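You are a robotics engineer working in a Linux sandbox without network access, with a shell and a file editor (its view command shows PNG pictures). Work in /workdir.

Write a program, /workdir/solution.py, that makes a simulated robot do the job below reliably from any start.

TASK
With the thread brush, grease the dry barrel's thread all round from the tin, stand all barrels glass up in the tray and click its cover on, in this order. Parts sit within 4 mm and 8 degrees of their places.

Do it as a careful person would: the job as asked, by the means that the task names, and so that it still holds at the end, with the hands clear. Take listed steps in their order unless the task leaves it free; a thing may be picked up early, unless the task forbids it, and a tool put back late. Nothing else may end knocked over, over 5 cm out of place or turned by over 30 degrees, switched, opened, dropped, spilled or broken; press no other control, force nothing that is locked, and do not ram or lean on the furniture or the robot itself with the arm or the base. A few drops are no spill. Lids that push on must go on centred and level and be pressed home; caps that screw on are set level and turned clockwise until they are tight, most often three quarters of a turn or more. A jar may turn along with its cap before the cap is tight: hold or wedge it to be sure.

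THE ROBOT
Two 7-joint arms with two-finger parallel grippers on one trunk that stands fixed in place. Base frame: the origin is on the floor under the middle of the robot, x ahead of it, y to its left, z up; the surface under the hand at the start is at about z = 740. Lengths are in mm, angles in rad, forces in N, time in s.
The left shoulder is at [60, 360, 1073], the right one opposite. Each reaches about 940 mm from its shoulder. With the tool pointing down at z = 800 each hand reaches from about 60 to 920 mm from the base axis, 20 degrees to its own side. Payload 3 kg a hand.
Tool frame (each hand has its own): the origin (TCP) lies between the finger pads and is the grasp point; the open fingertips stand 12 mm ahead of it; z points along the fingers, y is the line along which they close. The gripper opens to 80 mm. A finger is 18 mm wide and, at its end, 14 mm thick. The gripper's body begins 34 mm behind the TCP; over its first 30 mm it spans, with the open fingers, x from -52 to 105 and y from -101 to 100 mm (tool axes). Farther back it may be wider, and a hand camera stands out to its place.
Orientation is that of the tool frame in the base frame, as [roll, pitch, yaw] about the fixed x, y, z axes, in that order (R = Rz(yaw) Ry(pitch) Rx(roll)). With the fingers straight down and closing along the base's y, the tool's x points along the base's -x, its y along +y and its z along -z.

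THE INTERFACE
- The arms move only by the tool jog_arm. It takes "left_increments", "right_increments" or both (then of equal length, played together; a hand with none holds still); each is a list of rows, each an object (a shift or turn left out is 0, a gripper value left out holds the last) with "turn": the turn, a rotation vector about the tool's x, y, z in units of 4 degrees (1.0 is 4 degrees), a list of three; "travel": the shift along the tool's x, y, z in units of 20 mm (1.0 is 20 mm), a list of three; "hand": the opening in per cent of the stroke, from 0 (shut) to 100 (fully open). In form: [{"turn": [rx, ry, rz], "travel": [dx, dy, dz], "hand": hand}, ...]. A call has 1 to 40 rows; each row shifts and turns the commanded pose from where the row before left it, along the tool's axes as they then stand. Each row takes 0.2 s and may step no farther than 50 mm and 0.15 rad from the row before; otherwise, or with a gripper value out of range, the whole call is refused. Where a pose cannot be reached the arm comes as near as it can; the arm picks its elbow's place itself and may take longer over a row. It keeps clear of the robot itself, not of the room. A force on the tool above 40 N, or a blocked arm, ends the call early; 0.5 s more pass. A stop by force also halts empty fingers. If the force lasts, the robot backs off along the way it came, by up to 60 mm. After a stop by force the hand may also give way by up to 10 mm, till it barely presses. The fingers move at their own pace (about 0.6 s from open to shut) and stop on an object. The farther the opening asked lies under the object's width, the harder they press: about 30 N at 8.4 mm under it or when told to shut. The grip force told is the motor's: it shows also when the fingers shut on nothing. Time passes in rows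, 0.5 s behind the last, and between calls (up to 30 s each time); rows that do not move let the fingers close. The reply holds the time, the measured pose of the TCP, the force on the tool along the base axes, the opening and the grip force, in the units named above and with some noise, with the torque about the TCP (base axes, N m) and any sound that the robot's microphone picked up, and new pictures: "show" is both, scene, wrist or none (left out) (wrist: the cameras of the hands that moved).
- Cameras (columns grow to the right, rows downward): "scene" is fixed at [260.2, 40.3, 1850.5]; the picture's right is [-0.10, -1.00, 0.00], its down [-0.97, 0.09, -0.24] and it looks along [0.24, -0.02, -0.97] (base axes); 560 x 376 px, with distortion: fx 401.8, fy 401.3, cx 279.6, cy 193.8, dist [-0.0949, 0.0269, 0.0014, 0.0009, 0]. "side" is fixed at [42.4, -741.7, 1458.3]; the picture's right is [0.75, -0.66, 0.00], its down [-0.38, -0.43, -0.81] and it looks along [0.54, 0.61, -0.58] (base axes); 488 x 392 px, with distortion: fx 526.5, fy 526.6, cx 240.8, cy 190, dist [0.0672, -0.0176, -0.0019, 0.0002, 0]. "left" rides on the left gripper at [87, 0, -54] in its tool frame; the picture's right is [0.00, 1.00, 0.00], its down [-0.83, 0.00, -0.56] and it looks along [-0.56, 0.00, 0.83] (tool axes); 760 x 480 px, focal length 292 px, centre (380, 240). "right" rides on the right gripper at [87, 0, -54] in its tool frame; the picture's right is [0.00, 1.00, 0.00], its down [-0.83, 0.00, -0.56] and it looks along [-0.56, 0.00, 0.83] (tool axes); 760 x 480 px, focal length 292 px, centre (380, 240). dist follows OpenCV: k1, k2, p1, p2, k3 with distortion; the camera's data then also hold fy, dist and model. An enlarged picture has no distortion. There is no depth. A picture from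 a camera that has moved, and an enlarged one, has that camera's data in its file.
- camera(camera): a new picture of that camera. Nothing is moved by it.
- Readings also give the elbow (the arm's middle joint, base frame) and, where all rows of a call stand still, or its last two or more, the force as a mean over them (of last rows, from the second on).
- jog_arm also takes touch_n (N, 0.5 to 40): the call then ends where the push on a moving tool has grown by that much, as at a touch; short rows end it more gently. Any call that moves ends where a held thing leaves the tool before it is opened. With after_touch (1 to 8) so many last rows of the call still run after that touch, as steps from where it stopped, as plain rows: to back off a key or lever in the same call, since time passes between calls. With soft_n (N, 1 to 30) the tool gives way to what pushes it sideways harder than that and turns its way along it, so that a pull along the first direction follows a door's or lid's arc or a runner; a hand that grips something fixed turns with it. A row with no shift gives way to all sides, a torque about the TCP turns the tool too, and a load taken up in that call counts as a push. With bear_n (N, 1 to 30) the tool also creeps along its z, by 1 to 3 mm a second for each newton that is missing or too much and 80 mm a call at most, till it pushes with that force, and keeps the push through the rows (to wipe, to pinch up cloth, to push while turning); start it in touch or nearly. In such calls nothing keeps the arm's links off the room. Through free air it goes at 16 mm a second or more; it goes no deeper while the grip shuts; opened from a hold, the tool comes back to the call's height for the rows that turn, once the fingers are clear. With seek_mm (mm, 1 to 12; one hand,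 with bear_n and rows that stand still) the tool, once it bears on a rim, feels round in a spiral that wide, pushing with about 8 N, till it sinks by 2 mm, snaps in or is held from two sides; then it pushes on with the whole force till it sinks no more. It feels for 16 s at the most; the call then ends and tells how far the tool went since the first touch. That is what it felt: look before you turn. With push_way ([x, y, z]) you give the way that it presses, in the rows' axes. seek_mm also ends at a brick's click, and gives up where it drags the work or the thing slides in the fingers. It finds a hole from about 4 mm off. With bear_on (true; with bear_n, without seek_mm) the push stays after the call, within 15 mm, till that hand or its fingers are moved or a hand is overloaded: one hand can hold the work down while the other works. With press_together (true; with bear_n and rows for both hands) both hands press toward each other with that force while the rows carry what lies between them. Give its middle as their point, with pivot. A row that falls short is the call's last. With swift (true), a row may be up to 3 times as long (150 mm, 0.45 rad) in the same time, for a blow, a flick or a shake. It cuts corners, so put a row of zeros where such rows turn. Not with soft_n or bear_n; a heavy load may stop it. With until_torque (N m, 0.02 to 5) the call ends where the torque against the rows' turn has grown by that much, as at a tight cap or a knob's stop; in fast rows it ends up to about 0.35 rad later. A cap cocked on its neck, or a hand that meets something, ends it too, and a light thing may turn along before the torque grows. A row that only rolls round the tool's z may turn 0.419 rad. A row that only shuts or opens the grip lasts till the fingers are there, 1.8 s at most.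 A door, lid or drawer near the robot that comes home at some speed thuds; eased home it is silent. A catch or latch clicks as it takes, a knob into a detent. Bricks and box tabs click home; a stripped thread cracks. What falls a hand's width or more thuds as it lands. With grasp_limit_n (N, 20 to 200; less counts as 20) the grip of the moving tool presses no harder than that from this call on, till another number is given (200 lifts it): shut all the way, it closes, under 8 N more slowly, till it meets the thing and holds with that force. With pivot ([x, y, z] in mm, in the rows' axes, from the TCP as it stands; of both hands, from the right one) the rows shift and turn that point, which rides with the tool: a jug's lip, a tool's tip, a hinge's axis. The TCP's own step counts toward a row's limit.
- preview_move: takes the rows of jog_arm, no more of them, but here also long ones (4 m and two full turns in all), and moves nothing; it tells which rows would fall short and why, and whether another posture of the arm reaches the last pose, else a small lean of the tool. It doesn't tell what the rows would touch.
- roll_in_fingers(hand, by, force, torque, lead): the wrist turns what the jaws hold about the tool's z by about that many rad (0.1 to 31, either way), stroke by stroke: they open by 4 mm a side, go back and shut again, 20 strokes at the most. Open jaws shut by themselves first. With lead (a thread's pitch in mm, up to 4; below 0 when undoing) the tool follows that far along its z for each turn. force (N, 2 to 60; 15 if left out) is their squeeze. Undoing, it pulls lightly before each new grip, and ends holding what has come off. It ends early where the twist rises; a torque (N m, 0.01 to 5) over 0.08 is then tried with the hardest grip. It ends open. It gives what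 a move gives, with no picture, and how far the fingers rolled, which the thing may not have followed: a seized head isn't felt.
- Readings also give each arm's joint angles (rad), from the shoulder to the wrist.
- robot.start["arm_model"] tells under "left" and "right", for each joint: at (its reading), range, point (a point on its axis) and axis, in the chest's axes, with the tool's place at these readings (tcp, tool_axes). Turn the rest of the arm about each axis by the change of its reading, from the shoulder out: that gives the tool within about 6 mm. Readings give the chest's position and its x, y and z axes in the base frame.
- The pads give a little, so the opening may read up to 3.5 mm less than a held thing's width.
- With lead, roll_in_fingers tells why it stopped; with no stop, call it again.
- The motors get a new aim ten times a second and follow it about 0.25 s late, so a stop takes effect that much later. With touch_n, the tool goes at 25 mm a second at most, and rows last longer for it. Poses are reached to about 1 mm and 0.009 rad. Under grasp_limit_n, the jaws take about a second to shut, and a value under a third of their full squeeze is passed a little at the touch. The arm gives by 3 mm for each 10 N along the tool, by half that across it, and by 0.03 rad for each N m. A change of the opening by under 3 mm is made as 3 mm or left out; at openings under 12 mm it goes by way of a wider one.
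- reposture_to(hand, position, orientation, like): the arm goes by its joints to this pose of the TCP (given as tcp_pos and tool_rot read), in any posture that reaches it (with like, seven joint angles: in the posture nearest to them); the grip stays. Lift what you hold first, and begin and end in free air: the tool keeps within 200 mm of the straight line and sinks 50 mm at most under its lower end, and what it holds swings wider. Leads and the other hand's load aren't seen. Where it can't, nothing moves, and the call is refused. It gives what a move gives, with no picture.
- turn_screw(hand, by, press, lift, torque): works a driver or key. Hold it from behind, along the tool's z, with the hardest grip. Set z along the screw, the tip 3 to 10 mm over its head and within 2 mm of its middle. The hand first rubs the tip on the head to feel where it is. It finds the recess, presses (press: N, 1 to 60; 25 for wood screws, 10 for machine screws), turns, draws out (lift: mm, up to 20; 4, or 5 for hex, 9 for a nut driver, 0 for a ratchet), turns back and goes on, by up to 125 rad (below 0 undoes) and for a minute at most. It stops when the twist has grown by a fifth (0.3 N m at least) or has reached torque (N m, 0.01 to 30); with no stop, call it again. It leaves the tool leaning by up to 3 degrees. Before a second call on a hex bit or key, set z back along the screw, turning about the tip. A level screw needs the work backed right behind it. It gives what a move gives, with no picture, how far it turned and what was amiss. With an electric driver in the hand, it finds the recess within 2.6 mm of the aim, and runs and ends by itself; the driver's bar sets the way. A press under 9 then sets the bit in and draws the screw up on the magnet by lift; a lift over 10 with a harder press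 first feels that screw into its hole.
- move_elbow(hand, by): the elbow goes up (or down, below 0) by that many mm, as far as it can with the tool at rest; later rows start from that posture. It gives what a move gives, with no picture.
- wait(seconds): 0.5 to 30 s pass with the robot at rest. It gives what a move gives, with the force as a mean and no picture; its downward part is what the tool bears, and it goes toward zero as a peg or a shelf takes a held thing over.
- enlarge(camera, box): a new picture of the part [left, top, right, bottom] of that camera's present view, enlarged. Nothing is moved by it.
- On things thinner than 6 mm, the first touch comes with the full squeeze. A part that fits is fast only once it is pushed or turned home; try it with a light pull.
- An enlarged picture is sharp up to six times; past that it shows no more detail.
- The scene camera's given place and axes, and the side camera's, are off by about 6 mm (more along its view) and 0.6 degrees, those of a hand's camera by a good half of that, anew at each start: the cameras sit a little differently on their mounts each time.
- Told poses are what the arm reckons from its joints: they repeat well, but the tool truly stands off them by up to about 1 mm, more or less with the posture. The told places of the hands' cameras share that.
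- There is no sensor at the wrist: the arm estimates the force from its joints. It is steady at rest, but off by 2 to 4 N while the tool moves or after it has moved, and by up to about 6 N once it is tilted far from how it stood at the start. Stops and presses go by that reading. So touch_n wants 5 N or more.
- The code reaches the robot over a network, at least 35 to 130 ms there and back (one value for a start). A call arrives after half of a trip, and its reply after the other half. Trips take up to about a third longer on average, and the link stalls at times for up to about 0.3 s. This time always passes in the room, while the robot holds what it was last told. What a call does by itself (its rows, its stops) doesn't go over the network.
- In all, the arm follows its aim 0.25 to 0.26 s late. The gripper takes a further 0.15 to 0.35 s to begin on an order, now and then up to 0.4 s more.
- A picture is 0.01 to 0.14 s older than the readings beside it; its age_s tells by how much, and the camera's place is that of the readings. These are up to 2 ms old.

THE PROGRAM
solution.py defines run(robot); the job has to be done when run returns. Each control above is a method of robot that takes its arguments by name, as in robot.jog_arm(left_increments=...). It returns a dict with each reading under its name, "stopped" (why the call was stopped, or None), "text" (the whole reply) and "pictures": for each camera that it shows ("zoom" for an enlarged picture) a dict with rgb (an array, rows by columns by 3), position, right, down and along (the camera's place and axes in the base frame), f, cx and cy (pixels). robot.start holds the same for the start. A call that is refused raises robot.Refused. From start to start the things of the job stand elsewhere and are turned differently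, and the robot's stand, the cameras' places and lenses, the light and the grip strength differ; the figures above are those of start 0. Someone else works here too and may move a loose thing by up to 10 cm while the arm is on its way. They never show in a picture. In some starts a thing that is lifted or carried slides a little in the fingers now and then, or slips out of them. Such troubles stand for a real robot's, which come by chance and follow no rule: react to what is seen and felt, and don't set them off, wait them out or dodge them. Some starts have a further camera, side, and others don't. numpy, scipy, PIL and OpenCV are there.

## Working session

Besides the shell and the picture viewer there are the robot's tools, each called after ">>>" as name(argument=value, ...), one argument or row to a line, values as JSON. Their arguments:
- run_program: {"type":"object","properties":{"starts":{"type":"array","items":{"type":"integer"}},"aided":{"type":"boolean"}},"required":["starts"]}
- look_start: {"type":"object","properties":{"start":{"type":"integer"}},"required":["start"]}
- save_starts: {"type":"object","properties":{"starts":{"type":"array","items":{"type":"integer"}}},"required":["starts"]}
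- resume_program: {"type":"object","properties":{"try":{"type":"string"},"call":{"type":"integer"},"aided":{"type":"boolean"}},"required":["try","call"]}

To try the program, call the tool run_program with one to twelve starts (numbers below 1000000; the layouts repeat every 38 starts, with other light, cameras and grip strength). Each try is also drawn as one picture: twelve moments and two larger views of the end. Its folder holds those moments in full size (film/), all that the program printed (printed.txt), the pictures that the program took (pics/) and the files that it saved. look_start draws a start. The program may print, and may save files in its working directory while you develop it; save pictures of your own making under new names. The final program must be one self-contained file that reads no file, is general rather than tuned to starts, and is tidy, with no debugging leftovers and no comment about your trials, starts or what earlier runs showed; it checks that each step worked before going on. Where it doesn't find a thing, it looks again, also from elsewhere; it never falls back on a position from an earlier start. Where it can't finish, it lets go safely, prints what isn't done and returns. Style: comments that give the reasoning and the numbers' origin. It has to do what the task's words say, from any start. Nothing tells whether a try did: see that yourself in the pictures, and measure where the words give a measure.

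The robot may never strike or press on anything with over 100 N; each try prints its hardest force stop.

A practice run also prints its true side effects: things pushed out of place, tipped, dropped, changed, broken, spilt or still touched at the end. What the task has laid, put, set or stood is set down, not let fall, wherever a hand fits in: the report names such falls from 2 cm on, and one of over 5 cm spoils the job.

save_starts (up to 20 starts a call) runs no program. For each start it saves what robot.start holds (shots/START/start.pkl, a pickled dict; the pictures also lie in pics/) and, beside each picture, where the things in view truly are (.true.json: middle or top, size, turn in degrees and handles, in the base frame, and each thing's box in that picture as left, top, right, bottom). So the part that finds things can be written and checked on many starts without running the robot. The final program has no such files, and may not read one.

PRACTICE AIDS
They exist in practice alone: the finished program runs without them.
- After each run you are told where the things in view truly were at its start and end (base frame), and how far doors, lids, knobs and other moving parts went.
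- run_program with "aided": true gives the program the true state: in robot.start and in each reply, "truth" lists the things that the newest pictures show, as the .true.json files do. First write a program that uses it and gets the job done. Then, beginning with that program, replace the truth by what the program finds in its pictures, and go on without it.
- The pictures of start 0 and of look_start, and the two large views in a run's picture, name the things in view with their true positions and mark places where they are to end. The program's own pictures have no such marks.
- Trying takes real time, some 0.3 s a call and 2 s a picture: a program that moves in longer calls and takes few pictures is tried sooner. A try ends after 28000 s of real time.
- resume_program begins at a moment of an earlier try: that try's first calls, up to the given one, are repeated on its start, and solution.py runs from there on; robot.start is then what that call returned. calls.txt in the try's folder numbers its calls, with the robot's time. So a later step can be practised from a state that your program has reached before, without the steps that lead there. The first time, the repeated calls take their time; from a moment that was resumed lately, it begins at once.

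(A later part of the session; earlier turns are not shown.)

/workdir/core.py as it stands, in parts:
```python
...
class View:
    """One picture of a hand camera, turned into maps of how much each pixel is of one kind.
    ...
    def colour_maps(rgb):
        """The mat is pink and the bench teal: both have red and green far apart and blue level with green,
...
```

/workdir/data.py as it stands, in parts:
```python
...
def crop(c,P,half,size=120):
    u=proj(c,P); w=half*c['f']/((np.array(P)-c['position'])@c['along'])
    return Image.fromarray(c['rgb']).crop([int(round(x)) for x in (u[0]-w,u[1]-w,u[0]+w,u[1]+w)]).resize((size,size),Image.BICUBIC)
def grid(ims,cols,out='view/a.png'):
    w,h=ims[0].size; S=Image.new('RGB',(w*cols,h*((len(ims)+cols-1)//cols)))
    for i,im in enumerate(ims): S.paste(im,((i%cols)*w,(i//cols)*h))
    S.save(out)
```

```bash
cd /workdir && sed -n 1330,1705p solution.py
```

```text
            arm.missed.append(q)  # if it is there after all, another side will show it better
            raise Trouble('a barrel is not where it was')
        if barrel.staged and barrel.upright and seen.is_reversed(views):
            raise Trouble('a barrel has been stood on its glass')
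        # One view is good to 1.1 mm and the survey to 0.8 mm; a barrel set down since is less certain.
        shift = (0.7 if barrel.staged else 0.35) * (seen.place - barrel.place)
        q = moved(q, shift)
        q[3] += np.cross(barrel.axis, seen.axis)[2]
        barrel.place, barrel.axis = barrel.place + shift, seen.axis
        arm.move(at_height(q, HOVER), rest=0)
        self.take(arm, barrel, q, BARREL_HELD)

    def deliver(self, plan):
        """Set the held barrel down as planned: in a pocket, or on the mat to be taken anew."""
        scene, arm, barrel, q = self.scene, plan.arm, plan.arm.load.thing, plan.put
        pocket = next((k for k in range(len(POCKETS)) if apart(scene.seated(k).place, plan.result.place) < 5), None)
        self.travel(arm, at_height(q, HOVER))
        if pocket is not None:
            self.check_tray(arm, 0.4)
            q = moved(q, scene.seated(pocket).place - plan.result.place)
            arm.move(at_height(q, HOVER), rest=0)
        self.check_hold(arm)
        # A pocket has 1.5 mm of play. Its rim stops the foot 18 mm short or the thread 13 mm short, so it
        # may take two searches to get in. A barrel that has slid in the fingers touches down early too.
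        height, before = self.lower(arm, q), np.inf
        while pocket is not None and self.holds(arm) and 7 < height < min(before - 2, 30):
            arm.seek(9, 4)
            height, before = arm.q[2] - q[2], height
        self.check_hold(arm)
        if height > 11:
            raise Trouble('a barrel did not go down into its place')
        self.release(arm)
        if pocket is None:
            barrel.place, barrel.axis, barrel.staged = plan.result.place, plan.result.axis, True
        else:
            scene.filled[pocket] = True
            scene.barrels.remove(barrel)

    def lift_off_tray(self):
        """Move a barrel that has fallen onto the tray to the mat, or first a seated one that is in its way."""
        scene, barrel = self.scene, self.scene.stray
        results = scene.stands(barrel) if barrel.upright else scene.layings(self.arms, barrel)
        plans = scene.carries(self.arms, barrel, results, 5)
        if not plans and scene.filled.any():
            scene.barrels.append(barrel)
            self.unseat(min(np.flatnonzero(scene.filled), key=lambda k: apart(scene.seated(k).place, barrel.place)))
            return
        _, arm, take, put, _ = self.first_feasible(plans)
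        self.travel(arm, at_height(take, HOVER), opening=NARROW)
        self.check_tray(arm, 0)
        self.take(arm, barrel, take, BARREL_HELD)
        arm.load = arm.load._replace(back_to=put)
        self.put_back(arm)

    def unseat(self, pocket):
        self.scene.stray, self.scene.filled[pocket] = self.scene.seated(pocket), False
        self.lift_off_tray()

    def with_stagings(self, barrel, plans):
        """The plans, and if none is easy, also those that first move the barrel to a handier place."""
        if min([NO_WAY] + [plan.cost for plan in plans]) > 3.5 and not (barrel.staged and barrel.upright):
            return plans + self.scene.stagings(self.arms, barrel)
        return plans

    def seat_next(self):
        """Near barrels go first, which clears the way to the far ones."""
        barrel = min(self.scene.barrels, key=lambda b: (not b.staged, not b.upright, b.place[0]))
        plan = self.first_feasible(self.with_stagings(barrel, self.scene.seatings(self.arms, barrel)))
        self.take_barrel(plan.arm, barrel, plan.take)
        self.deliver(plan)

    # ---- greasing --------------------------------------------------------
    def take_dry_barrel(self):
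        """The left hand must hold it straight from above, to roll it about its own axis."""
        barrel = next(b for b in self.scene.barrels if b.dry)
        for _ in range(4):
            grips = self.scene.grips(self.left, barrel, [0.0]) if barrel.upright else []
            plans = [Plan(cost, self.left, take, pose(self.work_place), None) for cost, take in grips]
            plan = self.first_feasible(self.with_stagings(barrel, plans))
            self.take_barrel(plan.arm, barrel, plan.take)
            if plan.result is None:
                return
            self.deliver(plan)
        raise Trouble('the dry barrel is out of reach')

    def look_at_brush(self, arm, q, opening):
        """Look at the brush from this pose, and make sure that it lies where it is thought to."""
        self.travel(arm, q, opening=opening)
        brush = self.scene.brush.seen_in(arm.look())
        if brush is None:
            raise Trouble('the brush is not where it should be')
        return brush

    def tidy_brush(self):
        """Lay the brush back on its rest, with either hand, if it has fallen or been moved."""
        scene = self.scene
        if scene.brush_is_home():
            return
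        _, arm, take, put, _ = self.first_feasible(scene.carries(self.arms, scene.brush, [(scene.brush_home, 0)], 10))
        self.look_at_brush(arm, at_height(take, HOVER), SLIM)
        self.take(arm, scene.brush, take, BRUSH_HELD, HIGH_HOVER)
        arm.load = arm.load._replace(back_to=put)
        self.lay_brush_down(arm)

    def lay_brush_down(self, arm):
        self.put_back(arm)
        self.look_at_brush(arm, arm.q, 80)

    def make_room_for_brush(self):
        """Stand a barrel elsewhere if it is where the hand must go to take the brush."""
        hand = to_room(working_grip(self.scene.brush), hand_points(SLIM))
        for barrel in self.scene.barrels:
            if barrel.distance(hand).min() < 2:
                plan = self.first_feasible(self.scene.stagings(self.arms, barrel))
                self.take_barrel(plan.arm, barrel, plan.take)
                self.deliver(plan)

    def take_brush(self):
        arm, brush = self.right, self.scene.brush
        # Seen from across, both of its ends are equally near the camera, which places it best.
        brush = self.look_at_brush(arm, pose((*brush.place[:2], HIGH_HOVER), brush.yaw - np.pi / 2), SLIM)
        q = working_grip(brush)
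        self.travel(arm, at_height(q, HIGH_HOVER))
        self.take(arm, brush, q, BRUSH_HELD, HIGH_HOVER)
        self.note_brush_line(to_tool(q, brush.at([BRUSH_GRIP, BRUSH_HALF])))

    def note_brush_line(self, line):
        """Note how the brush lies in the hand, and with it the pose that lays it level on its rest."""
        self.brush_line, home = line, self.scene.brush_home
        q = self.brush_pose(home.ends[1], np.arcsin(home.axis[2]), home.yaw)
        q[4] = min(q[4], BRUSH_LEAN + 0.2)  # keeps the camera off the mat; the rest levels a drooping brush
        self.right.load = self.right.load._replace(back_to=q)

    def brush_pose(self, tip, elevation, yaw=np.pi / 2):
        """The right hand's pose that puts the brush's tip there, pointing up by the elevation."""
        grip, end = self.brush_line
        way = unit(end - grip)
        return pose_for(tip, end, yaw, elevation + np.arctan2(way[2], -way[0]))

    def roll_to(self, yaw, turn=0.4):
        self.left.move(pose(self.work_place, yaw), turn=turn)
        self.check_hold(self.left)

    def nearer_first(self, rolls):
        return sorted(rolls, key=lambda roll: abs(roll - self.left.q[3]))

    def measure_brush(self):
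        """Show the brush to the left camera from both sides, for it pivots in the fingers under 3 N.

        Returns the tuft's blue as a share of its green."""
        arm = self.right
        self.left.raise_elbow()
        arm.raise_elbow()
        self.travel(arm, self.brush_pose(self.foot + [0, -40, 10], 0.05))
        self.check_hold(arm)
        views = []
        for roll in self.nearer_first(ROLL):
            self.roll_to(roll)
            views.append(self.left.look())
        line = find_held_brush(views, to_room(arm.q, self.brush_line))
        if line is None:
            raise Trouble('the brush is not to be seen in the hand')
        self.note_brush_line(to_tool(arm.q, line))
        # Making up for more than 7 degrees would bring the right hand into the left one's sweep,
        # or its camera down among the things on the mat.
        if abs(self.brush_pose(self.foot, 0)[4] - BRUSH_LEAN) > 0.12:
            raise Trouble('the brush has turned in the fingers')
        # Whatever error the camera has, it shifts the barrel as it does the tuft.
        self.foot = self.work_place - (FOOT_UNDER_HAND + find_slide(views, self.left.load.points)) * UP
        tuft = line[1] - np.arange(3, 12)[:, None] * unit(line[1] - line[0])
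        return mean([mean(view.sample('blue', tuft)) for view in views])

    def dip(self):
        """Find the tin again and dip the tuft into its middle at 45 degrees, which clears the rim."""
        arm, tin = self.right, self.scene.tin
        self.travel(arm, pose(tin.place + [-60, 10, 135], np.pi / 2))
        if not tin.refine([arm.look()]):
            raise Trouble('the tin is not where it was')
        above = self.brush_pose(tin.place + 60 * UP, -0.78)
        arm.move(above, moved(above, -35 * UP), rest=0)
        arm.go(moved(above, (GREASE_LEVEL - self.dip_depth - 60) * UP), step=3, rest=2, touch_n=10)
        arm.move(above, rest=0)

    def load_brush(self):
        """Dip till the tuft is cream: its blue is 0.6 of its green when dry, and 0.8 with grease on."""
        for _ in range(3):
            self.dip()
            if self.measure_brush() > 0.68:
                return
            self.dip_depth = min(self.dip_depth + 2, 7)
        raise Trouble('the brush takes up no grease')

    def stroke(self, side, row):
        """Lay the tuft's side against the thread and roll the barrel past it, to and fro."""
        def beside(gap, past, height=row):  # 8 degrees upward keeps the right hand under the left one's sweep
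            return self.brush_pose(self.foot + [side * gap, past, height], 0.14)

        def force_at(gap, height):
            self.right.move(beside(gap, 5, height), step=8, rest=3)
            return -side * self.right.reply['left_wrist_force'][0]
        # The roll that pulls along the brush draws the tuft down by about 1.5 mm, so it comes last and higher.
        start, end = ROLL[::side]
        self.roll_to(start)
        self.right.move(beside(24, -30), beside(24, 5), step=5, rest=0, touch_n=15)
        try:
            for roll, height in ((end, row), (start, row + 1.5)):
                # The tuft touches at 17 mm from the axis and gives by 0.6 N/mm. It needs about 3 N to stay
                # in touch all the way round, which the left arm reads well while it rests.
                free, gap = force_at(24, height), 13.0
                while (push := force_at(gap, height) - free) < 2.6 and gap > 9.5:
                    gap -= min((3.2 - push) / 0.6, 2)
                if push < 1.5:
                    raise Trouble('the brush does not touch the thread')
                self.roll_to(roll, turn=0.11)
        finally:
            self.right.move(beside(24, 5), beside(24, -30), rest=0)
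        self.check_hold(self.right)

    def coat_is_whole(self):
        """Turn the barrel before the right camera, which keeps clear of the left hand's sweep."""
        self.travel(self.right, pose(self.foot + [0, -150, 15], np.pi / 2, 0.52), opening=80)
        views = []
        for roll in np.linspace(*self.nearer_first((1.2, -3.7)), 5):
            self.roll_to(roll)
            views.append(self.right.look_closely(self.foot + 14 * UP, 70))
        # An even coat reads 0.8 to 0.9, a thin patch less and a bare one under 0.3. Light alone
        # may pull the reading down, so less is asked of each further coat.
        self.coats += 1
        return thinnest_coat(views, self.foot) > max(0.88 - 0.08 * self.coats, 0.6)

    def grease(self):
        """Brush the rows that are still to do, lay the brush back, check the coat and set the barrel down."""
        scene = self.scene
        self.make_room_for_brush()
        self.work_place = scene.work_place()
        self.take_dry_barrel()
        self.travel(self.left, pose(self.work_place, ROLL[0]))
        self.foot = self.work_place - FOOT_UNDER_HAND * UP
        if self.rows_to_brush:
            self.take_brush()
            self.measure_brush()
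            while self.rows_to_brush:
                for side in (-1, 1):
                    self.load_brush()
                    self.stroke(side, self.rows_to_brush[0])
                self.rows_to_brush.pop(0)
            self.lay_brush_down(self.right)
        if not self.coat_is_whole():
            self.rows_to_brush = list(THREAD_ROWS)
            raise Trouble('the thread is not greased all round')
        self.greased = True
        self.park(self.right)
        barrel = self.left.load.thing
        results = scene.pockets(self.arms) + scene.stands(barrel)
        self.deliver(self.first_feasible(scene.deliveries(self.left, barrel, self.left.load.back_to, results)))

    # ---- the cover -------------------------------------------------------
    def look_round(self, arm, thing):
        views = []
        for q in self.scene.viewpoints(arm, thing):
            self.travel(arm, q, opening=80)
            views.append(arm.look())
        return views

    def take_cover(self):
        """Measure tray and cover with the hand that is to join them, take the cover, and return the plan."""
        scene = self.scene
        arm = self.first_feasible(plan for arm in self.arms for plan in scene.cover_plans(arm)).arm
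        views = self.look_round(arm, scene.tray)
        if glass_in_pockets(views, scene.tray).min() < 0.4:
            raise Trouble('a pocket shows no glass')
        if not scene.tray.refine(scene.hide_seated(views)):
            raise Trouble('the tray is not where it was')
        if not scene.cover.refine(self.look_round(arm, scene.cover)):
            raise Trouble('the cover is not where it was')
        plan = self.first_feasible(scene.cover_plans(arm))
        self.travel(arm, at_height(plan.take, HOVER), opening=WIDE)
        if not scene.cover.is_in_place([arm.look()]):
            raise Trouble('the cover has been moved')
        self.take(arm, scene.cover, plan.take, COVER_HELD, HIGH_HOVER)
        return plan

    def lay_cover_on(self, arm, put):
        """Lower the cover onto the tray by touch; it doesn't matter if it slips out once it is over it."""
        try:
            self.travel(arm, at_height(put, HIGH_HOVER))
            self.check_hold(arm)
            self.check_tray(arm, 0)
            arm.move(moved(put, 16 * UP), step=5, touch_n=9, rest=0)
            arm.go(moved(put, -2 * UP), step=2, touch_n=8)
        except Trouble:
            if self.holds(arm) or apart(arm.q, put) > 15:
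                raise

    def regrip_cover(self, arm, put):
        """Feel for its top with open fingers and take its ridge anew; the hand's height then tells the cover's."""
        arm.move(opening=60, rest=4)
        arm.go(at_height(arm.q, put[2] - 5), step=2, touch_n=8)
        arm.move(moved(arm.measured(), 2 * UP))
        arm.move(opening=0, rest=6)
        self.check_hold(arm)

    def close_tray(self):
        _, arm, _, put, _ = self.take_cover()

        def rides_high(by):
            return not self.closed and arm.measured()[2] > put[2] + by
        self.lay_cover_on(arm, put)
        # Within 2.5 mm of its place the cover drops over the tray and rests about 1 mm short of home.
        # If it seems higher it has either slid in the fingers or landed on the tray's top, where
        # pressing would wedge it: then feel for the place first.
        if rides_high(1.8) or not self.holds(arm):
            self.regrip_cover(arm, put)
        if rides_high(2.1):
            arm.seek(25, 6)
            self.closed = arm.clicked()
        if rides_high(2.8):
            arm.move(at_height(arm.q, HIGH_HOVER + 10), step=10)
            raise Trouble('the cover does not go over the tray')
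        # It clicks at 10 to 20 N; the second push stays under the arm's limit of 40.
        for force in (24, 37):
            if not self.closed:
                arm.go(at_height(arm.q, put[2] - 22), step=1.5, touch_n=force)
                self.closed = arm.clicked()
        # Clicked or not, it is not lifted again now, for the tray could come with it.
        self.cover_is_on = True
        arm.go(at_height(arm.q, put[2]), step=3)
        self.release(arm)

    # ---- the whole -------------------------------------------------------
    def work(self):
        """Do what is left, in the task's order. A barrel may need three carries: laid, stood and seated."""
        self.tidy_brush()
        if not self.greased:
            self.grease()
        for _ in range(3 * len(POCKETS)):
            if self.scene.barrels:
                self.seat_next()
        self.close_tray()

    def seated_count(self):
        return self.scene.filled.sum() if self.scene else 0

    def progress(self):
        return self.greased + self.seated_count() - len(self.rows_to_brush)

    def undone(self):
        steps = [(self.greased, 'greasing the dry barrel'),
                 (self.seated_count() == len(POCKETS), 'standing all barrels in the tray'),
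                 (self.closed, 'clicking the cover on'),
                 (not self.scene or self.scene.brush_is_home(), 'laying the brush back on its rest')]
        return [step for done, step in steps if not done]


def run(robot):
    job = Job(robot)
    # Whatever goes wrong, the answer is the same: empty the hands, look at everything anew, go on.
    # A ValueError comes from a fit that has found nothing in its picture to go by.
    setbacks = (Trouble, robot.Refused, ValueError)
    stuck, best = 0, job.progress()
    while stuck < PATIENCE and not job.cover_is_on:
        try:
            job.clear_hands()
            job.survey((0, 20, -20)[stuck % 3])
            job.work()
        except setbacks as trouble:
            print('Starting over from a fresh look:', trouble)
        stuck, best = (0, job.progress()) if job.progress() > best else (stuck + 1, best)
    try:
        job.clear_hands()
    except setbacks as trouble:
        print('The arms could not be drawn aside:', trouble)
        for arm in job.arms:
            with suppress(*setbacks):
                job.let_go(arm)
    print('Not done: ' + ', '.join(job.undone()) if job.undone() else 'The job is done.')
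```

```bash
cd /workdir && for s in 202 203 205; do echo == $s; cat runs/072_start$s/printed.txt; done; ls runs/072_start205; head -60 runs/072_start205/calls.txt | cut -c1-220; cat t17.py
```

```text
== 202
Starting over from a fresh look: the right arm did not get there (out of reach)
Starting over from a fresh look: the left arm did not get there (stopped in row 8 (left hand): the held thing left the tool; the commanded pose is now the measured one)
Starting over from a fresh look: the thread is not greased all round
Starting over from a fresh look: the right arm did not get there (out of reach)
The job is done.
== 203
Starting over from a fresh look: the right arm did not get there (out of reach)
Starting over from a fresh look: the right arm did not get there (out of reach)
Starting over from a fresh look: the right arm did not get there (out of reach)
The job is done.
== 205
Starting over from a fresh look: the tin is not where it was
Starting over from a fresh look: the tin is not where it was
Starting over from a fresh look: the tin is not where it was
The job is done.
calls.txt
film
film.png
pics
printed.txt
solution.py
1 2.6 s jog_arm
2 3.5 s jog_arm
3 6.9 s jog_arm
4 8.6 s jog_arm
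5 11.9 s jog_arm
6 12.0 s camera
7 14.8 s jog_arm
8 14.8 s camera
9 18.0 s jog_arm
10 18.1 s camera
11 21.1 s jog_arm
12 21.1 s camera
13 26.5 s jog_arm
14 30.1 s jog_arm
15 30.1 s camera
16 33.3 s jog_arm
17 33.4 s camera
18 36.4 s jog_arm
19 36.4 s camera
20 41.9 s jog_arm
21 41.9 s camera
22 44.5 s jog_arm
23 62.8 s preview_move
24 67.6 s jog_arm
25 67.7 s camera
26 68.5 s jog_arm
27 71.4 s jog_arm
28 73.4 s jog_arm
29 75.0 s jog_arm
30 78.7 s jog_arm
31 83.1 s jog_arm
32 83.1 s camera
33 87.4 s jog_arm
34 91.6 s jog_arm
35 93.5 s jog_arm
36 95.5 s jog_arm
37 96.6 s move_elbow
38 97.5 s move_elbow
39 98.8 s move_elbow
40 100.0 s move_elbow
41 100.8 s move_elbow
42 102.8 s jog_arm
43 103.7 s jog_arm
44 103.8 s camera
45 106.6 s jog_arm
46 106.6 s camera
47 109.5 s jog_arm
48 109.5 s camera
49 111.3 s jog_arm
50 113.1 s jog_arm
51 114.0 s jog_arm
52 115.8 s move_elbow
53 116.6 s move_elbow
54 117.5 s move_elbow
55 120.2 s jog_arm
56 121.2 s jog_arm
57 121.2 s camera
58 124.0 s jog_arm
59 124.1 s camera
60 127.2 s jog_arm
import glob,sys,json
from data import *
ims=[]
for r in sorted(glob.glob(f'runs/{sys.argv[1]}_*'),key=lambda d:int(d.split('start')[1])):
    fs=sorted(glob.glob(r+'/pics/*_zoom.png'),key=lambda f:int(f.split('/')[-1].split('_')[0]))
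    sets=[fs[-5:]] if len(sys.argv)<3 else [fs[:5]] if r.split('start')[1] in sys.argv[2:] else []
    for S in sets:
        if len(S)<5: print(r,'only',len(S)); continue
        im=Image.fromarray(np.hstack([np.array(Image.open(f).convert('RGB').crop((260,60,500,330)).rotate(180).resize((120,135),Image.LANCZOS)) for f in S]))
        from PIL import ImageDraw; ImageDraw.Draw(im).text((2,2),r.split('start')[1],fill=(255,255,0)); ims.append(im)
grid(ims,2,'view/a.png' if len(sys.argv)<3 else 'view/b.png')
```

```bash
cd /workdir; cat data.py; ls runs/072_start205/pics | grep png | head -120 | tr '\n' ' '; cat src/dev_log.py
```

```text
import json,glob,numpy as np
from PIL import Image
np.set_printoptions(suppress=True,precision=2,linewidth=170)
def load(f):
    d=json.load(open(f.replace('.png','.json'))); d['rgb']=np.array(Image.open(f).convert('RGB')); d['file']=f; return d
def runs(): return sorted(glob.glob('runs/017_start*')+glob.glob('runs/018_start*'))
def shots(run):
    L=json.load(open(run+'/log.json')); fs=[f for f in sorted(glob.glob(run+'/pics/*.png')) if '/000_' not in f]
    out=[]
    for l in L['log']:
        for f in fs:
            if np.allclose(json.load(open(f.replace('.png','.json')))['position'],l['pos'],atol=.06): fs.remove(f); d=load(f); d.update(l); out.append(d); break
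    return out,L['things']
def proj(c,P):
    d=np.array(P,float)-c['position']; z=d@c['along']
    return np.stack([c['cx']+c['f']*(d@c['right'])/z, c['cy']+c['f']*(d@c['down'])/z],-1)
def crop(c,P,half,size=120):
    u=proj(c,P); w=half*c['f']/((np.array(P)-c['position'])@c['along'])
    return Image.fromarray(c['rgb']).crop([int(round(x)) for x in (u[0]-w,u[1]-w,u[0]+w,u[1]+w)]).resize((size,size),Image.BICUBIC)
def grid(ims,cols,out='view/a.png'):
    w,h=ims[0].size; S=Image.new('RGB',(w*cols,h*((len(ims)+cols-1)//cols)))
    for i,im in enumerate(ims): S.paste(im,((i%cols)*w,(i//cols)*h))
    S.save(out)
000_left.png 000_right.png 000_scene.png 000_side.png 008_left.png 010_left.png 013_left.png 015_left.png 019_right.png 022_right.png 024_right.png 027_right.png 032_left.png 042_right.png 057_left.png 059_left.png 062_right.png 072_left.png 075_left.png 091_right.png 111_left.png 113_left.png 115_left.png 117_left.png 121_right.png 123_right.png 125_right.png 128_right.png 133_left.png 141_right.png 152_left.png 154_left.png 156_right.png 175_left.png 177_left.png 179_left.png 181_left.png 188_right.png 190_right.png 192_right.png 194_right.png 199_left.png 207_right.png 218_left.png 221_left.png 223_right.png 231_left.png 233_left.png 249_right.png 257_left.png 259_left.png 273_right.png 284_left.png 286_left.png 300_right.png 318_left.png 320_left.png 322_left.png 325_left.png 331_right.png 333_right.png 335_right.png 337_right.png 343_left.png 350_right.png 362_left.png 364_left.png 366_right.png 375_left.png 377_left.png 390_right.png 398_left.png 400_left.png 418_right.png 421_zoom.png 423_zoom.png 425_zoom.png 427_zoom.png 429_zoom.png 435_left.png 446_right.png 452_right.png 464_left.png 470_left.png 478_left.png 485_left.png 493_left.png 499_left.png 507_left.png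 513_left.png 522_left.png 528_left.png 536_left.png 542_left.png 553_right.png 555_right.png 557_right.png 559_right.png 561_right.png 563_right.png 566_right.png 571_right.png 
import json,sys,traceback
_run=run
class Spy:
    def __init__(s,robot): s.r=robot; s.start=robot.start; s.Refused=robot.Refused; s.n=0; s.log=[]; s.T=list(robot.start.get('truth',[])); s.t=0
    def __getattr__(s,k):
        f=getattr(s.r,k)
        def g(**a):
            r=f(**a); s.n+=1; s.t=r.get('t',s.t)
            if k=='jog_arm':
                note=[l for l in r['text'].split('\n') if 'heard' in l or 'out of reach' in l]
                if note or r['stopped']: print('  #',s.n,stack(),r['stopped'],note)
            s.last=r
            return r
        return g
def stack(): return '>'.join(f.name for f in traceback.extract_stack() if f.name in Job.__dict__ and f.name!='work')
def looker(_look):
  def look(self,*a):
    v=_look(self,*a); s=self.robot; job=s.job
    s.log.append(dict(tag=stack(),n=s.n,hand=self.name,truth=s.last.get('truth',[]),pos=v.told_place.tolist(),q=v.q.tolist(),w=self.width(),mount=self.mount_error.tolist(),
        qs={a.name:a.measured().tolist() for a in job.arms},loads={a.name:a.load and a.load.points.tolist() for a in job.arms},filled=job.scene and job.scene.filled.tolist()))
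    json.dump(dict(log=s.log,things=[]),open('log.json','w'))
    if self.load:
        mid=to_room(v.q,self.load.points).mean(0) ; T=s.last.get('truth',[])
        T=[t for t in T if ('barrel' if isinstance(self.load.thing,Barrel) else 'brush' if self.load.width<10 else 'cover') in t['name']]
        if T:
            t=min(T,key=lambda t:np.linalg.norm(mid-t['centre'])); exp=mid+(UP*-4.33*0 if 0 else 0)
            if isinstance(self.load.thing,Barrel): P=to_room(v.q,self.load.points); exp=(P[:24].mean(0)+P[48:].mean(0))/2
            print('   held',s.n,t['name'][:9],((t['centre']-exp)@axes(v.q)).round(1),'tilt',t['tilt'])
    return v
  return look
Arm.look=looker(Arm.look); Arm.look_closely=looker(Arm.look_closely)
_init=Job.__init__
def init(self,robot): _init(self,robot); robot.job=self
Job.__init__=init
_ff=Job.first_feasible
def ff(self,plans):
    plans=sorted(plans,key=lambda p:p.cost); p=_ff(self,plans); print('plan',self.robot.n,'t',round(self.robot.t),stack().split('>')[0],[i for i,x in enumerate(plans) if x is p][0],p.arm.name,round(p.cost,1),p.take[:5].round(1).tolist(),p.put[:5].round(1).tolist()); return p
Job.first_feasible=ff
_lower=Job.lower
def lower(self,arm,q): h=_lower(self,arm,q); print('   lower',round(h,1),arm.reading('wrist_force')); return h
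Job.lower=lower
_go=Arm.go
def go(self,*a,**k):
    ok=_go(self,*a,**k); e=self.measured()-(a[-1] if a else self.q)
    with open('drift.txt','a') as f: print(self.robot.n,self.name[0],stack().split('>')[-1],e[:3].round(1),(e[3:]*1000).round(),self.reading('wrist_force'),self.width(),file=f)
    return ok
Arm.go=go
def run(robot):
    import contextlib
    with open('out.txt','w',buffering=1) as f, contextlib.redirect_stdout(f): _run(Spy(robot))
_mb=Job.measure_brush
def mb(self): c=_mb(self); print('   cream',c); return c
Job.measure_brush=mb
_tc=thinnest_coat
def thinnest_coat(*a): c=_tc(*a); print('   coat',c); return c
```

```bash
cd /workdir && python3 - <<'E'
from data import *
r='runs/072_start205/pics/'
ims=[Image.open(r+f+'_right.png').convert('RGB').resize((570,360)) for f in ('062','091','156','223','249','300')]
grid(ims,2)
E
./mk.sh dev_log.py; cat mk.sh
```

```text
#!/bin/bash
# usage: mk.sh [dev file]  -> builds solution.py
cd /workdir
python3 -c "
import glob
open('core.py','w').write('\n\n\n'.join(open(f).read().strip() for f in sorted(glob.glob('src/[0-9]*.py')))+'\n')"
if [ -n "$1" ]; then cat core.py src/$1 > solution.py; else cp core.py solution.py; fi
python3 -m py_compile solution.py
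```

View /workdir/view/a.png

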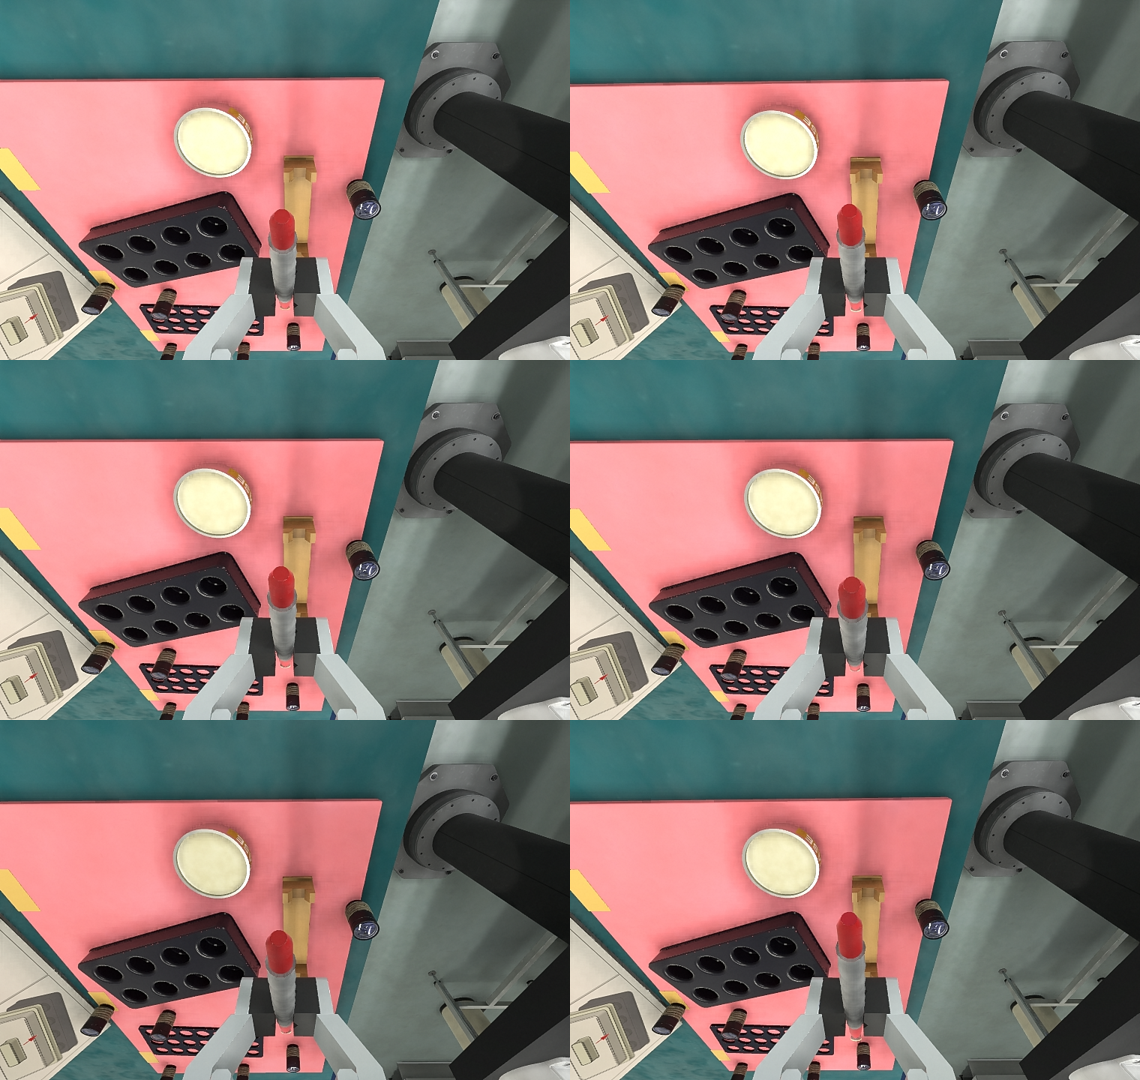

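```bash
cd /workdir && python3 - <<'E'
from data import *
import core
r='runs/072_start205/pics/'
ims=[]
for f in ('062','091','156','223','249','300'):
    rgb=np.array(Image.open(r+f+'_right.png').convert('RGB'))
    m=core.View.colour_maps(rgb)
    box=(215,125,355,255)
    ims.append(Image.fromarray(rgb).crop(box).resize((280,260),Image.NEAREST))
    ims.append(Image.fromarray((m['pale']*255).astype(np.uint8)).convert('RGB').crop(box).resize((280,260),Image.NEAREST))
    print(f, rgb[188,222:250].tolist()[4:18])
grid(ims,4)
E
```

```text
062 [[254, 139, 141], [250, 134, 136], [246, 130, 132], [247, 131, 134], [244, 133, 135], [218, 132, 130], [230, 186, 177], [208, 195, 182], [199, 196, 181], [207, 204, 186], [149, 145, 120], [144, 141, 113], [255, 255, 239], [255, 255, 227]]
091 [[228, 140, 137], [231, 183, 175], [208, 193, 180], [200, 197, 181], [209, 207, 187], [151, 147, 122], [144, 141, 115], [255, 255, 245], [255, 255, 231], [255, 253, 222], [251, 247, 209], [251, 246, 206], [248, 243, 200], [252, 247, 204]]
156 [[246, 132, 135], [244, 130, 133], [242, 129, 131], [237, 127, 129], [223, 129, 128], [215, 156, 150], [209, 186, 175], [196, 191, 178], [194, 193, 176], [173, 169, 146], [139, 135, 107], [222, 218, 189], [255, 255, 229], [252, 249, 215]]
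223 [[247, 133, 135], [242, 129, 131], [238, 125, 128], [240, 127, 129], [236, 128, 129], [215, 127, 125], [219, 168, 161], [204, 187, 175], [193, 189, 175], [197, 195, 177], [163, 160, 136], [139, 135, 106], [243, 238, 209], [254, 248, 218]]
249 [[221, 117, 119], [219, 116, 118], [219, 115, 118], [214, 117, 118], [196, 123, 120], [203, 168, 161], [180, 172, 161], [177, 176, 163], [175, 173, 155], [125, 122, 99], [172, 169, 141], [255, 255, 230], [242, 238, 207], [230, 226, 192]]
300 [[235, 126, 128], [232, 124, 127], [219, 121, 122], [210, 143, 139], [208, 180, 170], [189, 183, 170], [189, 188, 172], [177, 174, 153], [135, 131, 104], [219, 214, 185], [255, 255, 230], [252, 249, 216], [243, 239, 204], [240, 235, 197]]
```

View /workdir/view/a.png

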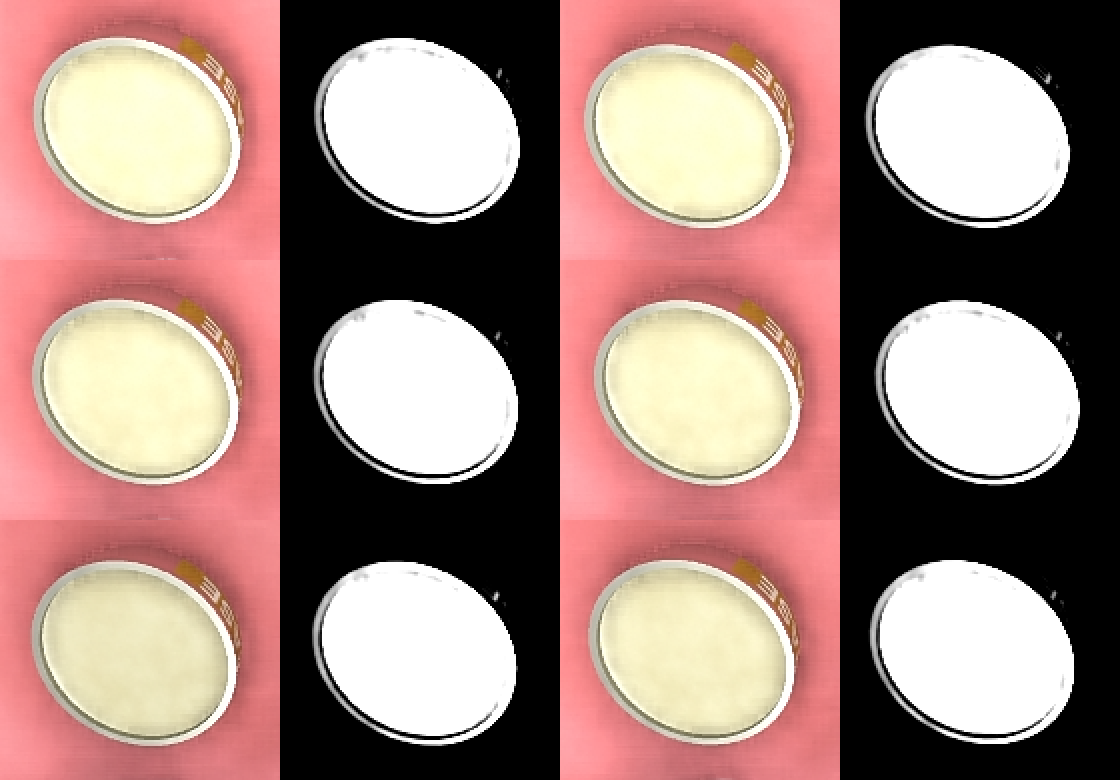

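```bash
cd /workdir && cat surv.sh; cat t_util.py; ls -d runs/*/log.json | sed 's/runs\///;s/_.*//' | uniq -c | tr '\n' ';'; nproc
```

```text
#!/bin/bash
cd /workdir; cat src/[0-9]*.py > core.py; rm -f /tmp/surv_*.json
for p in "$@"; do ls -d runs/${p}_*; done | OMP_NUM_THREADS=1 OPENBLAS_NUM_THREADS=1 xargs -P $(nproc) -n1 python3 t_surv.py
python3 - <<'P'
import json,glob,numpy as np
np.set_printoptions(suppress=True,precision=2)
R=[r for f in sorted(glob.glob('/tmp/surv_*.json')) for r in json.load(open(f))]
for k in sorted({r[1] for r in R}):
    X=[r for r in R if r[1]==k]
    if k=='fail': print('FAIL',[(x[0],x[2],x[3] if isinstance(x[3],str) else '') for x in X])
    elif k=='count': print('count',len(X),[x for x in X if x[3]!=8])
    else:
        v=np.array([x[3] for x in X]); w=X[np.abs(v).max(1).argmax()]
        print(k,len(v),'rms',np.sqrt((v**2).mean(0)),'max',np.abs(v).max(0),'min',v.min(0) if k in('dry','glassmin') else '',w[0],w[2])
P
from data import *
import subprocess,time

exec(open('core.py').read())
class FakeArm:
    def __init__(s,name): s.name=name; s.mount_error=np.zeros(6); s.w=80; s.load=None
    def measured(s): return s.q
    def width(s): return s.w
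def views_of(run):
    S,T=shots(run); A={h:FakeArm(h) for h in('left','right')}; V=[]
    for s in S:
        a=A[s['hand']]; a.q=np.array(s['q']); v=View(s,a); v.tag=s['tag']; v.s=s; V.append(v)
    return V,T,A
def gray(m,sc=1.):
    m=np.nan_to_num(m,nan=.5); im=Image.fromarray((np.clip(m,0,1)*255).astype(np.uint8)[::-1,::-1]).convert('RGB')
    return im.resize((int(im.size[0]*sc),int(im.size[1]*sc)),Image.LANCZOS)
def job_views(run,want):
    S,T=shots(run); V=[]
    for s in S:
        if want(s):
            a=FakeArm(s['hand']); a.q=np.array(s['q']); a.w=s['w']; a.mount_error=np.array(s['mount']); L=s['loads'][s['hand']]
            a.load=L and Load(Thing(COVER,[0,0,0],0,'film' if len(L)==len(COVER) else 'thing'),np.array(L),None,None); v=View(s,a); v.s=s; V.append(v)
    return V
      1 017;     10 018;      1 019;      1 020;      1 021;      1 022;      1 023;      1 024;      1 029;      1 030;     12 031;      2 033;      4 034;      2 035;      4 036;      3 037;      1 038;      1 041;      1 042;      4 043;      1 044;      1 045;     12 046;      1 047;      1 048;      1 049;      1 051;     10 052;      1 057;      1 058;      1 062;      4 063;      1 071;2
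```

>>> run_program(
  starts=[203,205],
  aided=true,
)

```text
start 203: the program ran to its end; ended at 746 s after 369 calls; force stops 0; side effects: none; picture: runs/073_start203/film.png
truly, at the start (base frame, mm): thread brush middle [420.0, -145.0, 774.0], turned 90.0 degrees; dry barrel middle [365.0, -140.0, 770.0], turned 4.0 degrees; small blister tray middle [560.0, -86.0, 763.0], turned -92.0 degrees; finished barrel middle [608.0, 188.0, 770.0], turned 62.0 degrees; finished barrel middle [675.0, -164.0, 770.0], turned 110.0 degrees; finished barrel middle [398.0, 206.0, 770.0], turned -63.0 degrees; finished barrel middle [474.0, -12.0, 770.0], turned 47.0 degrees; finished barrel middle [401.0, 27.0, 770.0], turned -86.0 degrees; finished barrel middle [430.0, 89.0, 770.0], turned 67.0 degrees; finished barrel middle [639.0, -222.0, 770.0], turned 178.0 degrees; small clear cover middle [563.0, -421.0, 762.0], turned 177.0 degrees; lot hole plate middle [544.0, 91.0, 754.0], turned -95.0 degrees; grease tin middle [482.0, -250.0, 762.0], turned -91.0 degrees; tray leaflet middle [857.0, -26.0, 873.0], turned -86.0 degrees
truly, at the end (base frame, mm): thread brush middle [419.0, -144.0, 774.0], turned 90.0 degrees; finished barrel middle [581.0, -152.0, 774.0], turned -1.0 degrees; small blister tray middle [560.0, -84.0, 763.0], turned -92.0 degrees; finished barrel middle [538.0, -62.0, 774.0], turned 62.0 degrees; finished barrel middle [536.0, -151.0, 774.0], turned 108.0 degrees; finished barrel middle [584.0, -61.0, 774.0], turned -92.0 degrees; finished barrel middle [540.0, -16.0, 774.0], turned -43.0 degrees; finished barrel middle [583.0, -106.0, 774.0], turned 43.0 degrees; finished barrel middle [537.0, -107.0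, 774.0], turned 178.0 degrees; dry barrel middle [585.0, -17.0, 774.0], turned 28.0 degrees; small clear cover middle [560.0, -84.0, 790.0], turned -91.0 degrees; grease tin middle [482.0, -250.0, 762.0], turned -91.0 degrees

start 205: the program ran to its end; ended at 718 s after 366 calls; force stops 0; side effects: none; picture: runs/073_start205/film.png
truly, at the start (base frame, mm): thread brush middle [620.0, -95.0, 774.0], turned 90.0 degrees; dry barrel middle [711.0, 62.0, 770.0], turned 47.0 degrees; small blister tray middle [766.0, -50.0, 763.0], turned 18.0 degrees; finished barrel middle [559.0, -127.0, 770.0], turned -31.0 degrees; finished barrel middle [812.0, 72.0, 770.0], turned 42.0 degrees; finished barrel middle [901.0, 55.0, 770.0], turned 85.0 degrees; finished barrel middle [620.0, 186.0, 770.0], turned 120.0 degrees; finished barrel middle [775.0, 272.0, 770.0], turned 111.0 degrees; finished barrel middle [869.0, 274.0, 770.0], turned -131.0 degrees; finished barrel middle [718.0, 271.0, 770.0], turned -166.0 degrees; small clear cover middle [721.0, -438.0, 762.0], turned 54.0 degrees; grease tin middle [691.0, -185.0, 762.0], turned -94.0 degrees; lot hole plate middle [775.0, 165.0, 754.0], turned -94.0 degrees
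truly, at the end (base frame, mm): thread brush middle [620.0, -95.0, 774.0], turned 90.0 degrees; finished barrel middle [823.0, -8.0, 774.0], turned 148.0 degrees; small blister tray middle [765.0, -51.0, 763.0], turned 18.0 degrees; finished barrel middle [837.0, -52.0, 774.0], turned -108.0 degrees; finished barrel middle [793.0, -66.0, 774.0], turned 70.0 degrees; finished barrel middle [709.0, -94.0, 774.0], turned 24.0 degrees; finished barrel middle [752.0, -79.0, 774.0], turned 100.0 degrees; finished barrel middle [695.0, -52.0, 774.0], turned -136.0 degrees; finished barrel middle [780.0, -22.0, 774.0], turned 62.0 degrees; dry barrel middle [738.0, -37.0, 774.0], turned 42.0 degrees; small clear cover middle [765.0, -51.0, 790.0], turned 18.0 degrees
```

```bash
cd /workdir && for s in 203 205; do echo == $s; grep -v "held\|lower\|cream" runs/073_start$s/out.txt | cut -c1-330 | head -30; done
```

```text
== 203
plan 23 t 40 grease 0 left 0.1 [365.2, -139.1, 787.0, -1.6, 0.0] [554.0, 180.0, 860.0, 0.0, 0.0]
  # 103 grease>stroke None ['right hand out of reach, approached as far as the arm can: row 2 (row 2: the arm would meet the other arm; short by 5.0 mm and 0.0 rad)']
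  # 104 grease>stroke None ['right hand out of reach, approached as far as the arm can: row 1 (row 1: the arm would meet the other arm; short by 8.0 mm and 0.0 rad)']
Starting over from a fresh look: the right arm did not get there (out of reach)
plan 138 t 292 grease 0 left 0.1 [365.5, -139.5, 787.0, -1.6, 0.0] [540.0, 182.0, 860.0, 0.0, 0.0]
   coat 0.8450866914653451
plan 225 t 480 grease 0 left 0.4 [365.4, -139.5, 787.0, -1.6, 0.0] [584.5, -17.8, 791.0, -1.2, 0.0]
plan 235 t 501 seat_next 0 right 0.5 [399.2, 205.8, 787.0, 1.6, 0.0] [583.6, -62.9, 791.0, 1.1, 0.0]
plan 251 t 532 seat_next 0 left 0.7 [402.5, 26.5, 788.4, -1.3, -0.2] [540.3, -16.7, 792.4, -0.6, -0.2]
plan 267 t 563 seat_next 0 right 0.5 [430.8, 88.7, 787.0, 1.4, 0.0] [582.3, -107.6, 791.0, 1.0, 0.0]
plan 283 t 592 seat_next 0 left 0.6 [474.5, -11.5, 787.0, -0.5, 0.0] [581.0, -152.8, 791.0, -1.3, 0.0]
plan 297 t 615 seat_next 0 left 0.6 [607.7, 188.0, 787.0, -0.8, 0.0] [538.5, -62.2, 791.0, -0.9, 0.0]
plan 313 t 644 seat_next 0 right 0.7 [639.0, -221.0, 787.0, 0.8, 0.0] [537.3, -107.2, 791.0, 0.8, 0.0]
plan 327 t 666 seat_next 0 right 0.7 [675.2, -163.3, 787.0, 0.8, 0.0] [536.0, -152.0, 791.0, 0.8, 0.0]
plan 341 t 688 close_tray 0 right 1.0 [563.4, -419.4, 784.8, -0.1, -0.2] [560.3, -84.4, 812.3, 1.5, -0.2]
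plan 354 t 715 close_tray 0 right 1.0 [563.2, -419.6, 784.8, -0.1, -0.2] [560.3, -83.9, 812.3, 1.5, -0.2]
  # 364 close_tray stopped in row 9 (right hand): the force on the tool changed by as much as was asked; the commanded pose now lies on the row's line, as far along as the tool got ['heard: snap']
The job is done.
== 205
plan 23 t 43 grease 0 left 0.1 [711.4, 61.8, 787.0, -1.0, 0.0] [592.0, 136.0, 860.0, 0.0, 0.0]
Starting over from a fresh look: the tin is not where it was
plan 83 t 179 grease 0 left 0.1 [711.7, 62.0, 787.0, -1.0, 0.0] [594.0, 136.0, 860.0, 0.0, 0.0]
   coat 0.8830542445762543
plan 224 t 459 grease 0 left 1.5 [711.7, 61.5, 787.0, -1.0, 0.0] [737.6, -35.1, 791.0, -1.1, 0.0]
plan 235 t 481 seat_next 0 right 1.0 [560.0, -128.4, 789.4, 1.8, 0.3] [835.9, -51.4, 793.4, 0.4, 0.3]
plan 252 t 513 seat_next 0 left 1.0 [620.4, 187.5, 789.9, -1.4, 0.5] [821.9, -6.6, 793.9, -0.9, 0.5]
plan 266 t 536 seat_next 0 left 0.9 [719.6, 268.2, 789.4, -0.7, -0.3] [778.8, -22.1, 793.4, -3.0, -0.3]
plan 280 t 560 seat_next 0 left 1.3 [773.5, 272.2, 789.4, -0.9, 0.3] [750.8, -77.0, 793.4, -1.1, 0.3]
plan 294 t 584 seat_next 0 left 1.5 [811.9, 72.5, 789.4, -0.9, 0.3] [793.1, -64.0, 793.4, -0.4, 0.3]
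plan 308 t 606 seat_next 0 left 0.8 [867.6, 272.3, 788.4, -0.1, 0.2] [694.2, -49.8, 792.4, -0.2, 0.2]
plan 322 t 628 seat_next 0 left 4.1 [899.1, 55.2, 790.0, -0.4, 0.7] [708.2, -90.0, 794.0, -1.4, 0.7]
plan 338 t 660 close_tray 0 right 1.0 [722.3, -437.4, 784.1, 0.9, 0.1] [765.4, -50.3, 811.6, 0.3, 0.1]
plan 351 t 688 close_tray 0 right 1.0 [722.2, -437.6, 784.1, 0.9, 0.1] [766.2, -49.6, 811.6, 0.3, 0.1]
  # 361 close_tray stopped in row 13 (right hand): the force on the tool changed by as much as was asked; the commanded pose now lies on the row's line, as far along as the tool got ['heard: snap']
The job is done.
```

```bash
cd /workdir && awk '$1>=86 && $1<=106' runs/073_start203/drift.txt | cut -c1-150; grep -l "meet the other" runs/*/out.txt | tr '\n' ' '; grep -h "meet the other" runs/0[4-7]*/out.txt | cut -c1-200 | awk '{print $3}' | sort | uniq -c
cat > solution.py <<'E'
def run(robot):
    s=robot.start
    for k in s:
        if 'elbow' in k or 'joint' in k or 'tcp' in k or 'rot' in k: print(k,s[k])
    robot.camera(camera='scene')
    try: robot.camera(camera='side')
    except Exception as e: print(e)
    robot.camera(camera='right')
E
```

```text
86 r stroke [-0.5 -0.4 -0.1] [ 6.  3. -4.] [-0.5 -0.2  0.6] 7.7
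87 r travel [ 1.  -0.6 -0.1] [ 4. -0. -2.] [ 0.7  0.6 -0.2] 7.7
89 r dip [ 0.4 -0.8 -0.2] [-0.  5. -1.] [ 0.3 -0.3  0.1] 7.7
90 r dip [ 0.   0.9 -0.2] [ 2.  3. -1.] [0.2 1.  1. ] 7.7
91 r dip [ 0.2  1.  -0.3] [ 4. -4.  2.] [-0.1  0.9 -1.8] 7.7
93 r travel [-0.3 -0.  -1. ] [-2.  0.  1.] [-1.7 -0.2  1. ] 7.7
94 l roll_to [ 0.1 -0.2  0.1] [ 1.  3. -0.] [ 0.   1.1 -1.4] 22.9
96 l roll_to [ 0.3  0.1 -0.2] [ 1. -0.  1.] [-0.2  0.5  0.7] 22.9
98 l roll_to [ 0.2  0.  -0.3] [ 1. -0.  1.] [-0.1  0.4  0.6] 22.9
99 r stroke [-0.7  0.1  0.2] [-3. -3.  4.] [-0.9 -1.   0.5] 7.7
100 r stroke [ 0.5 -0.2  0.2] [-3. -3.  4.] [-1.2 -0.7  0.7] 7.7
101 r stroke [-0.6  0.8 -0.2] [14.  2. -9.] [-3.1  0.2  0.4] 7.7
102 l roll_to [ 0.3 -0.5 -0.2] [-1.  1.  4.] [ 2.6  0.2 -0.9] 22.9
103 r stroke [ 8.2  0.4 -1.5] [ 2.  2. -8.] [0.  0.  1.2] 7.7
104 r stroke [ 8.2 35.5  0.1] [ 2.  2. -8.] [ 0.1 -0.1  1.2] 7.7
105 r travel [ 0.6 -0.9  0.9] [-2. -0. 11.] [-0.4 -0.5  1.1] 7.7
106 r lower [1.  0.3 0.3] [ 1. -0.  2.] [-0.3  0.1  1.3] 7.7
runs/023_start42/out.txt runs/037_start38/out.txt runs/049_start101/out.txt runs/052_start112/out.txt runs/073_start203/out.txt       2 grease>measure_brush>travel
      2 grease>stroke
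      2 grease>take_brush>travel
```

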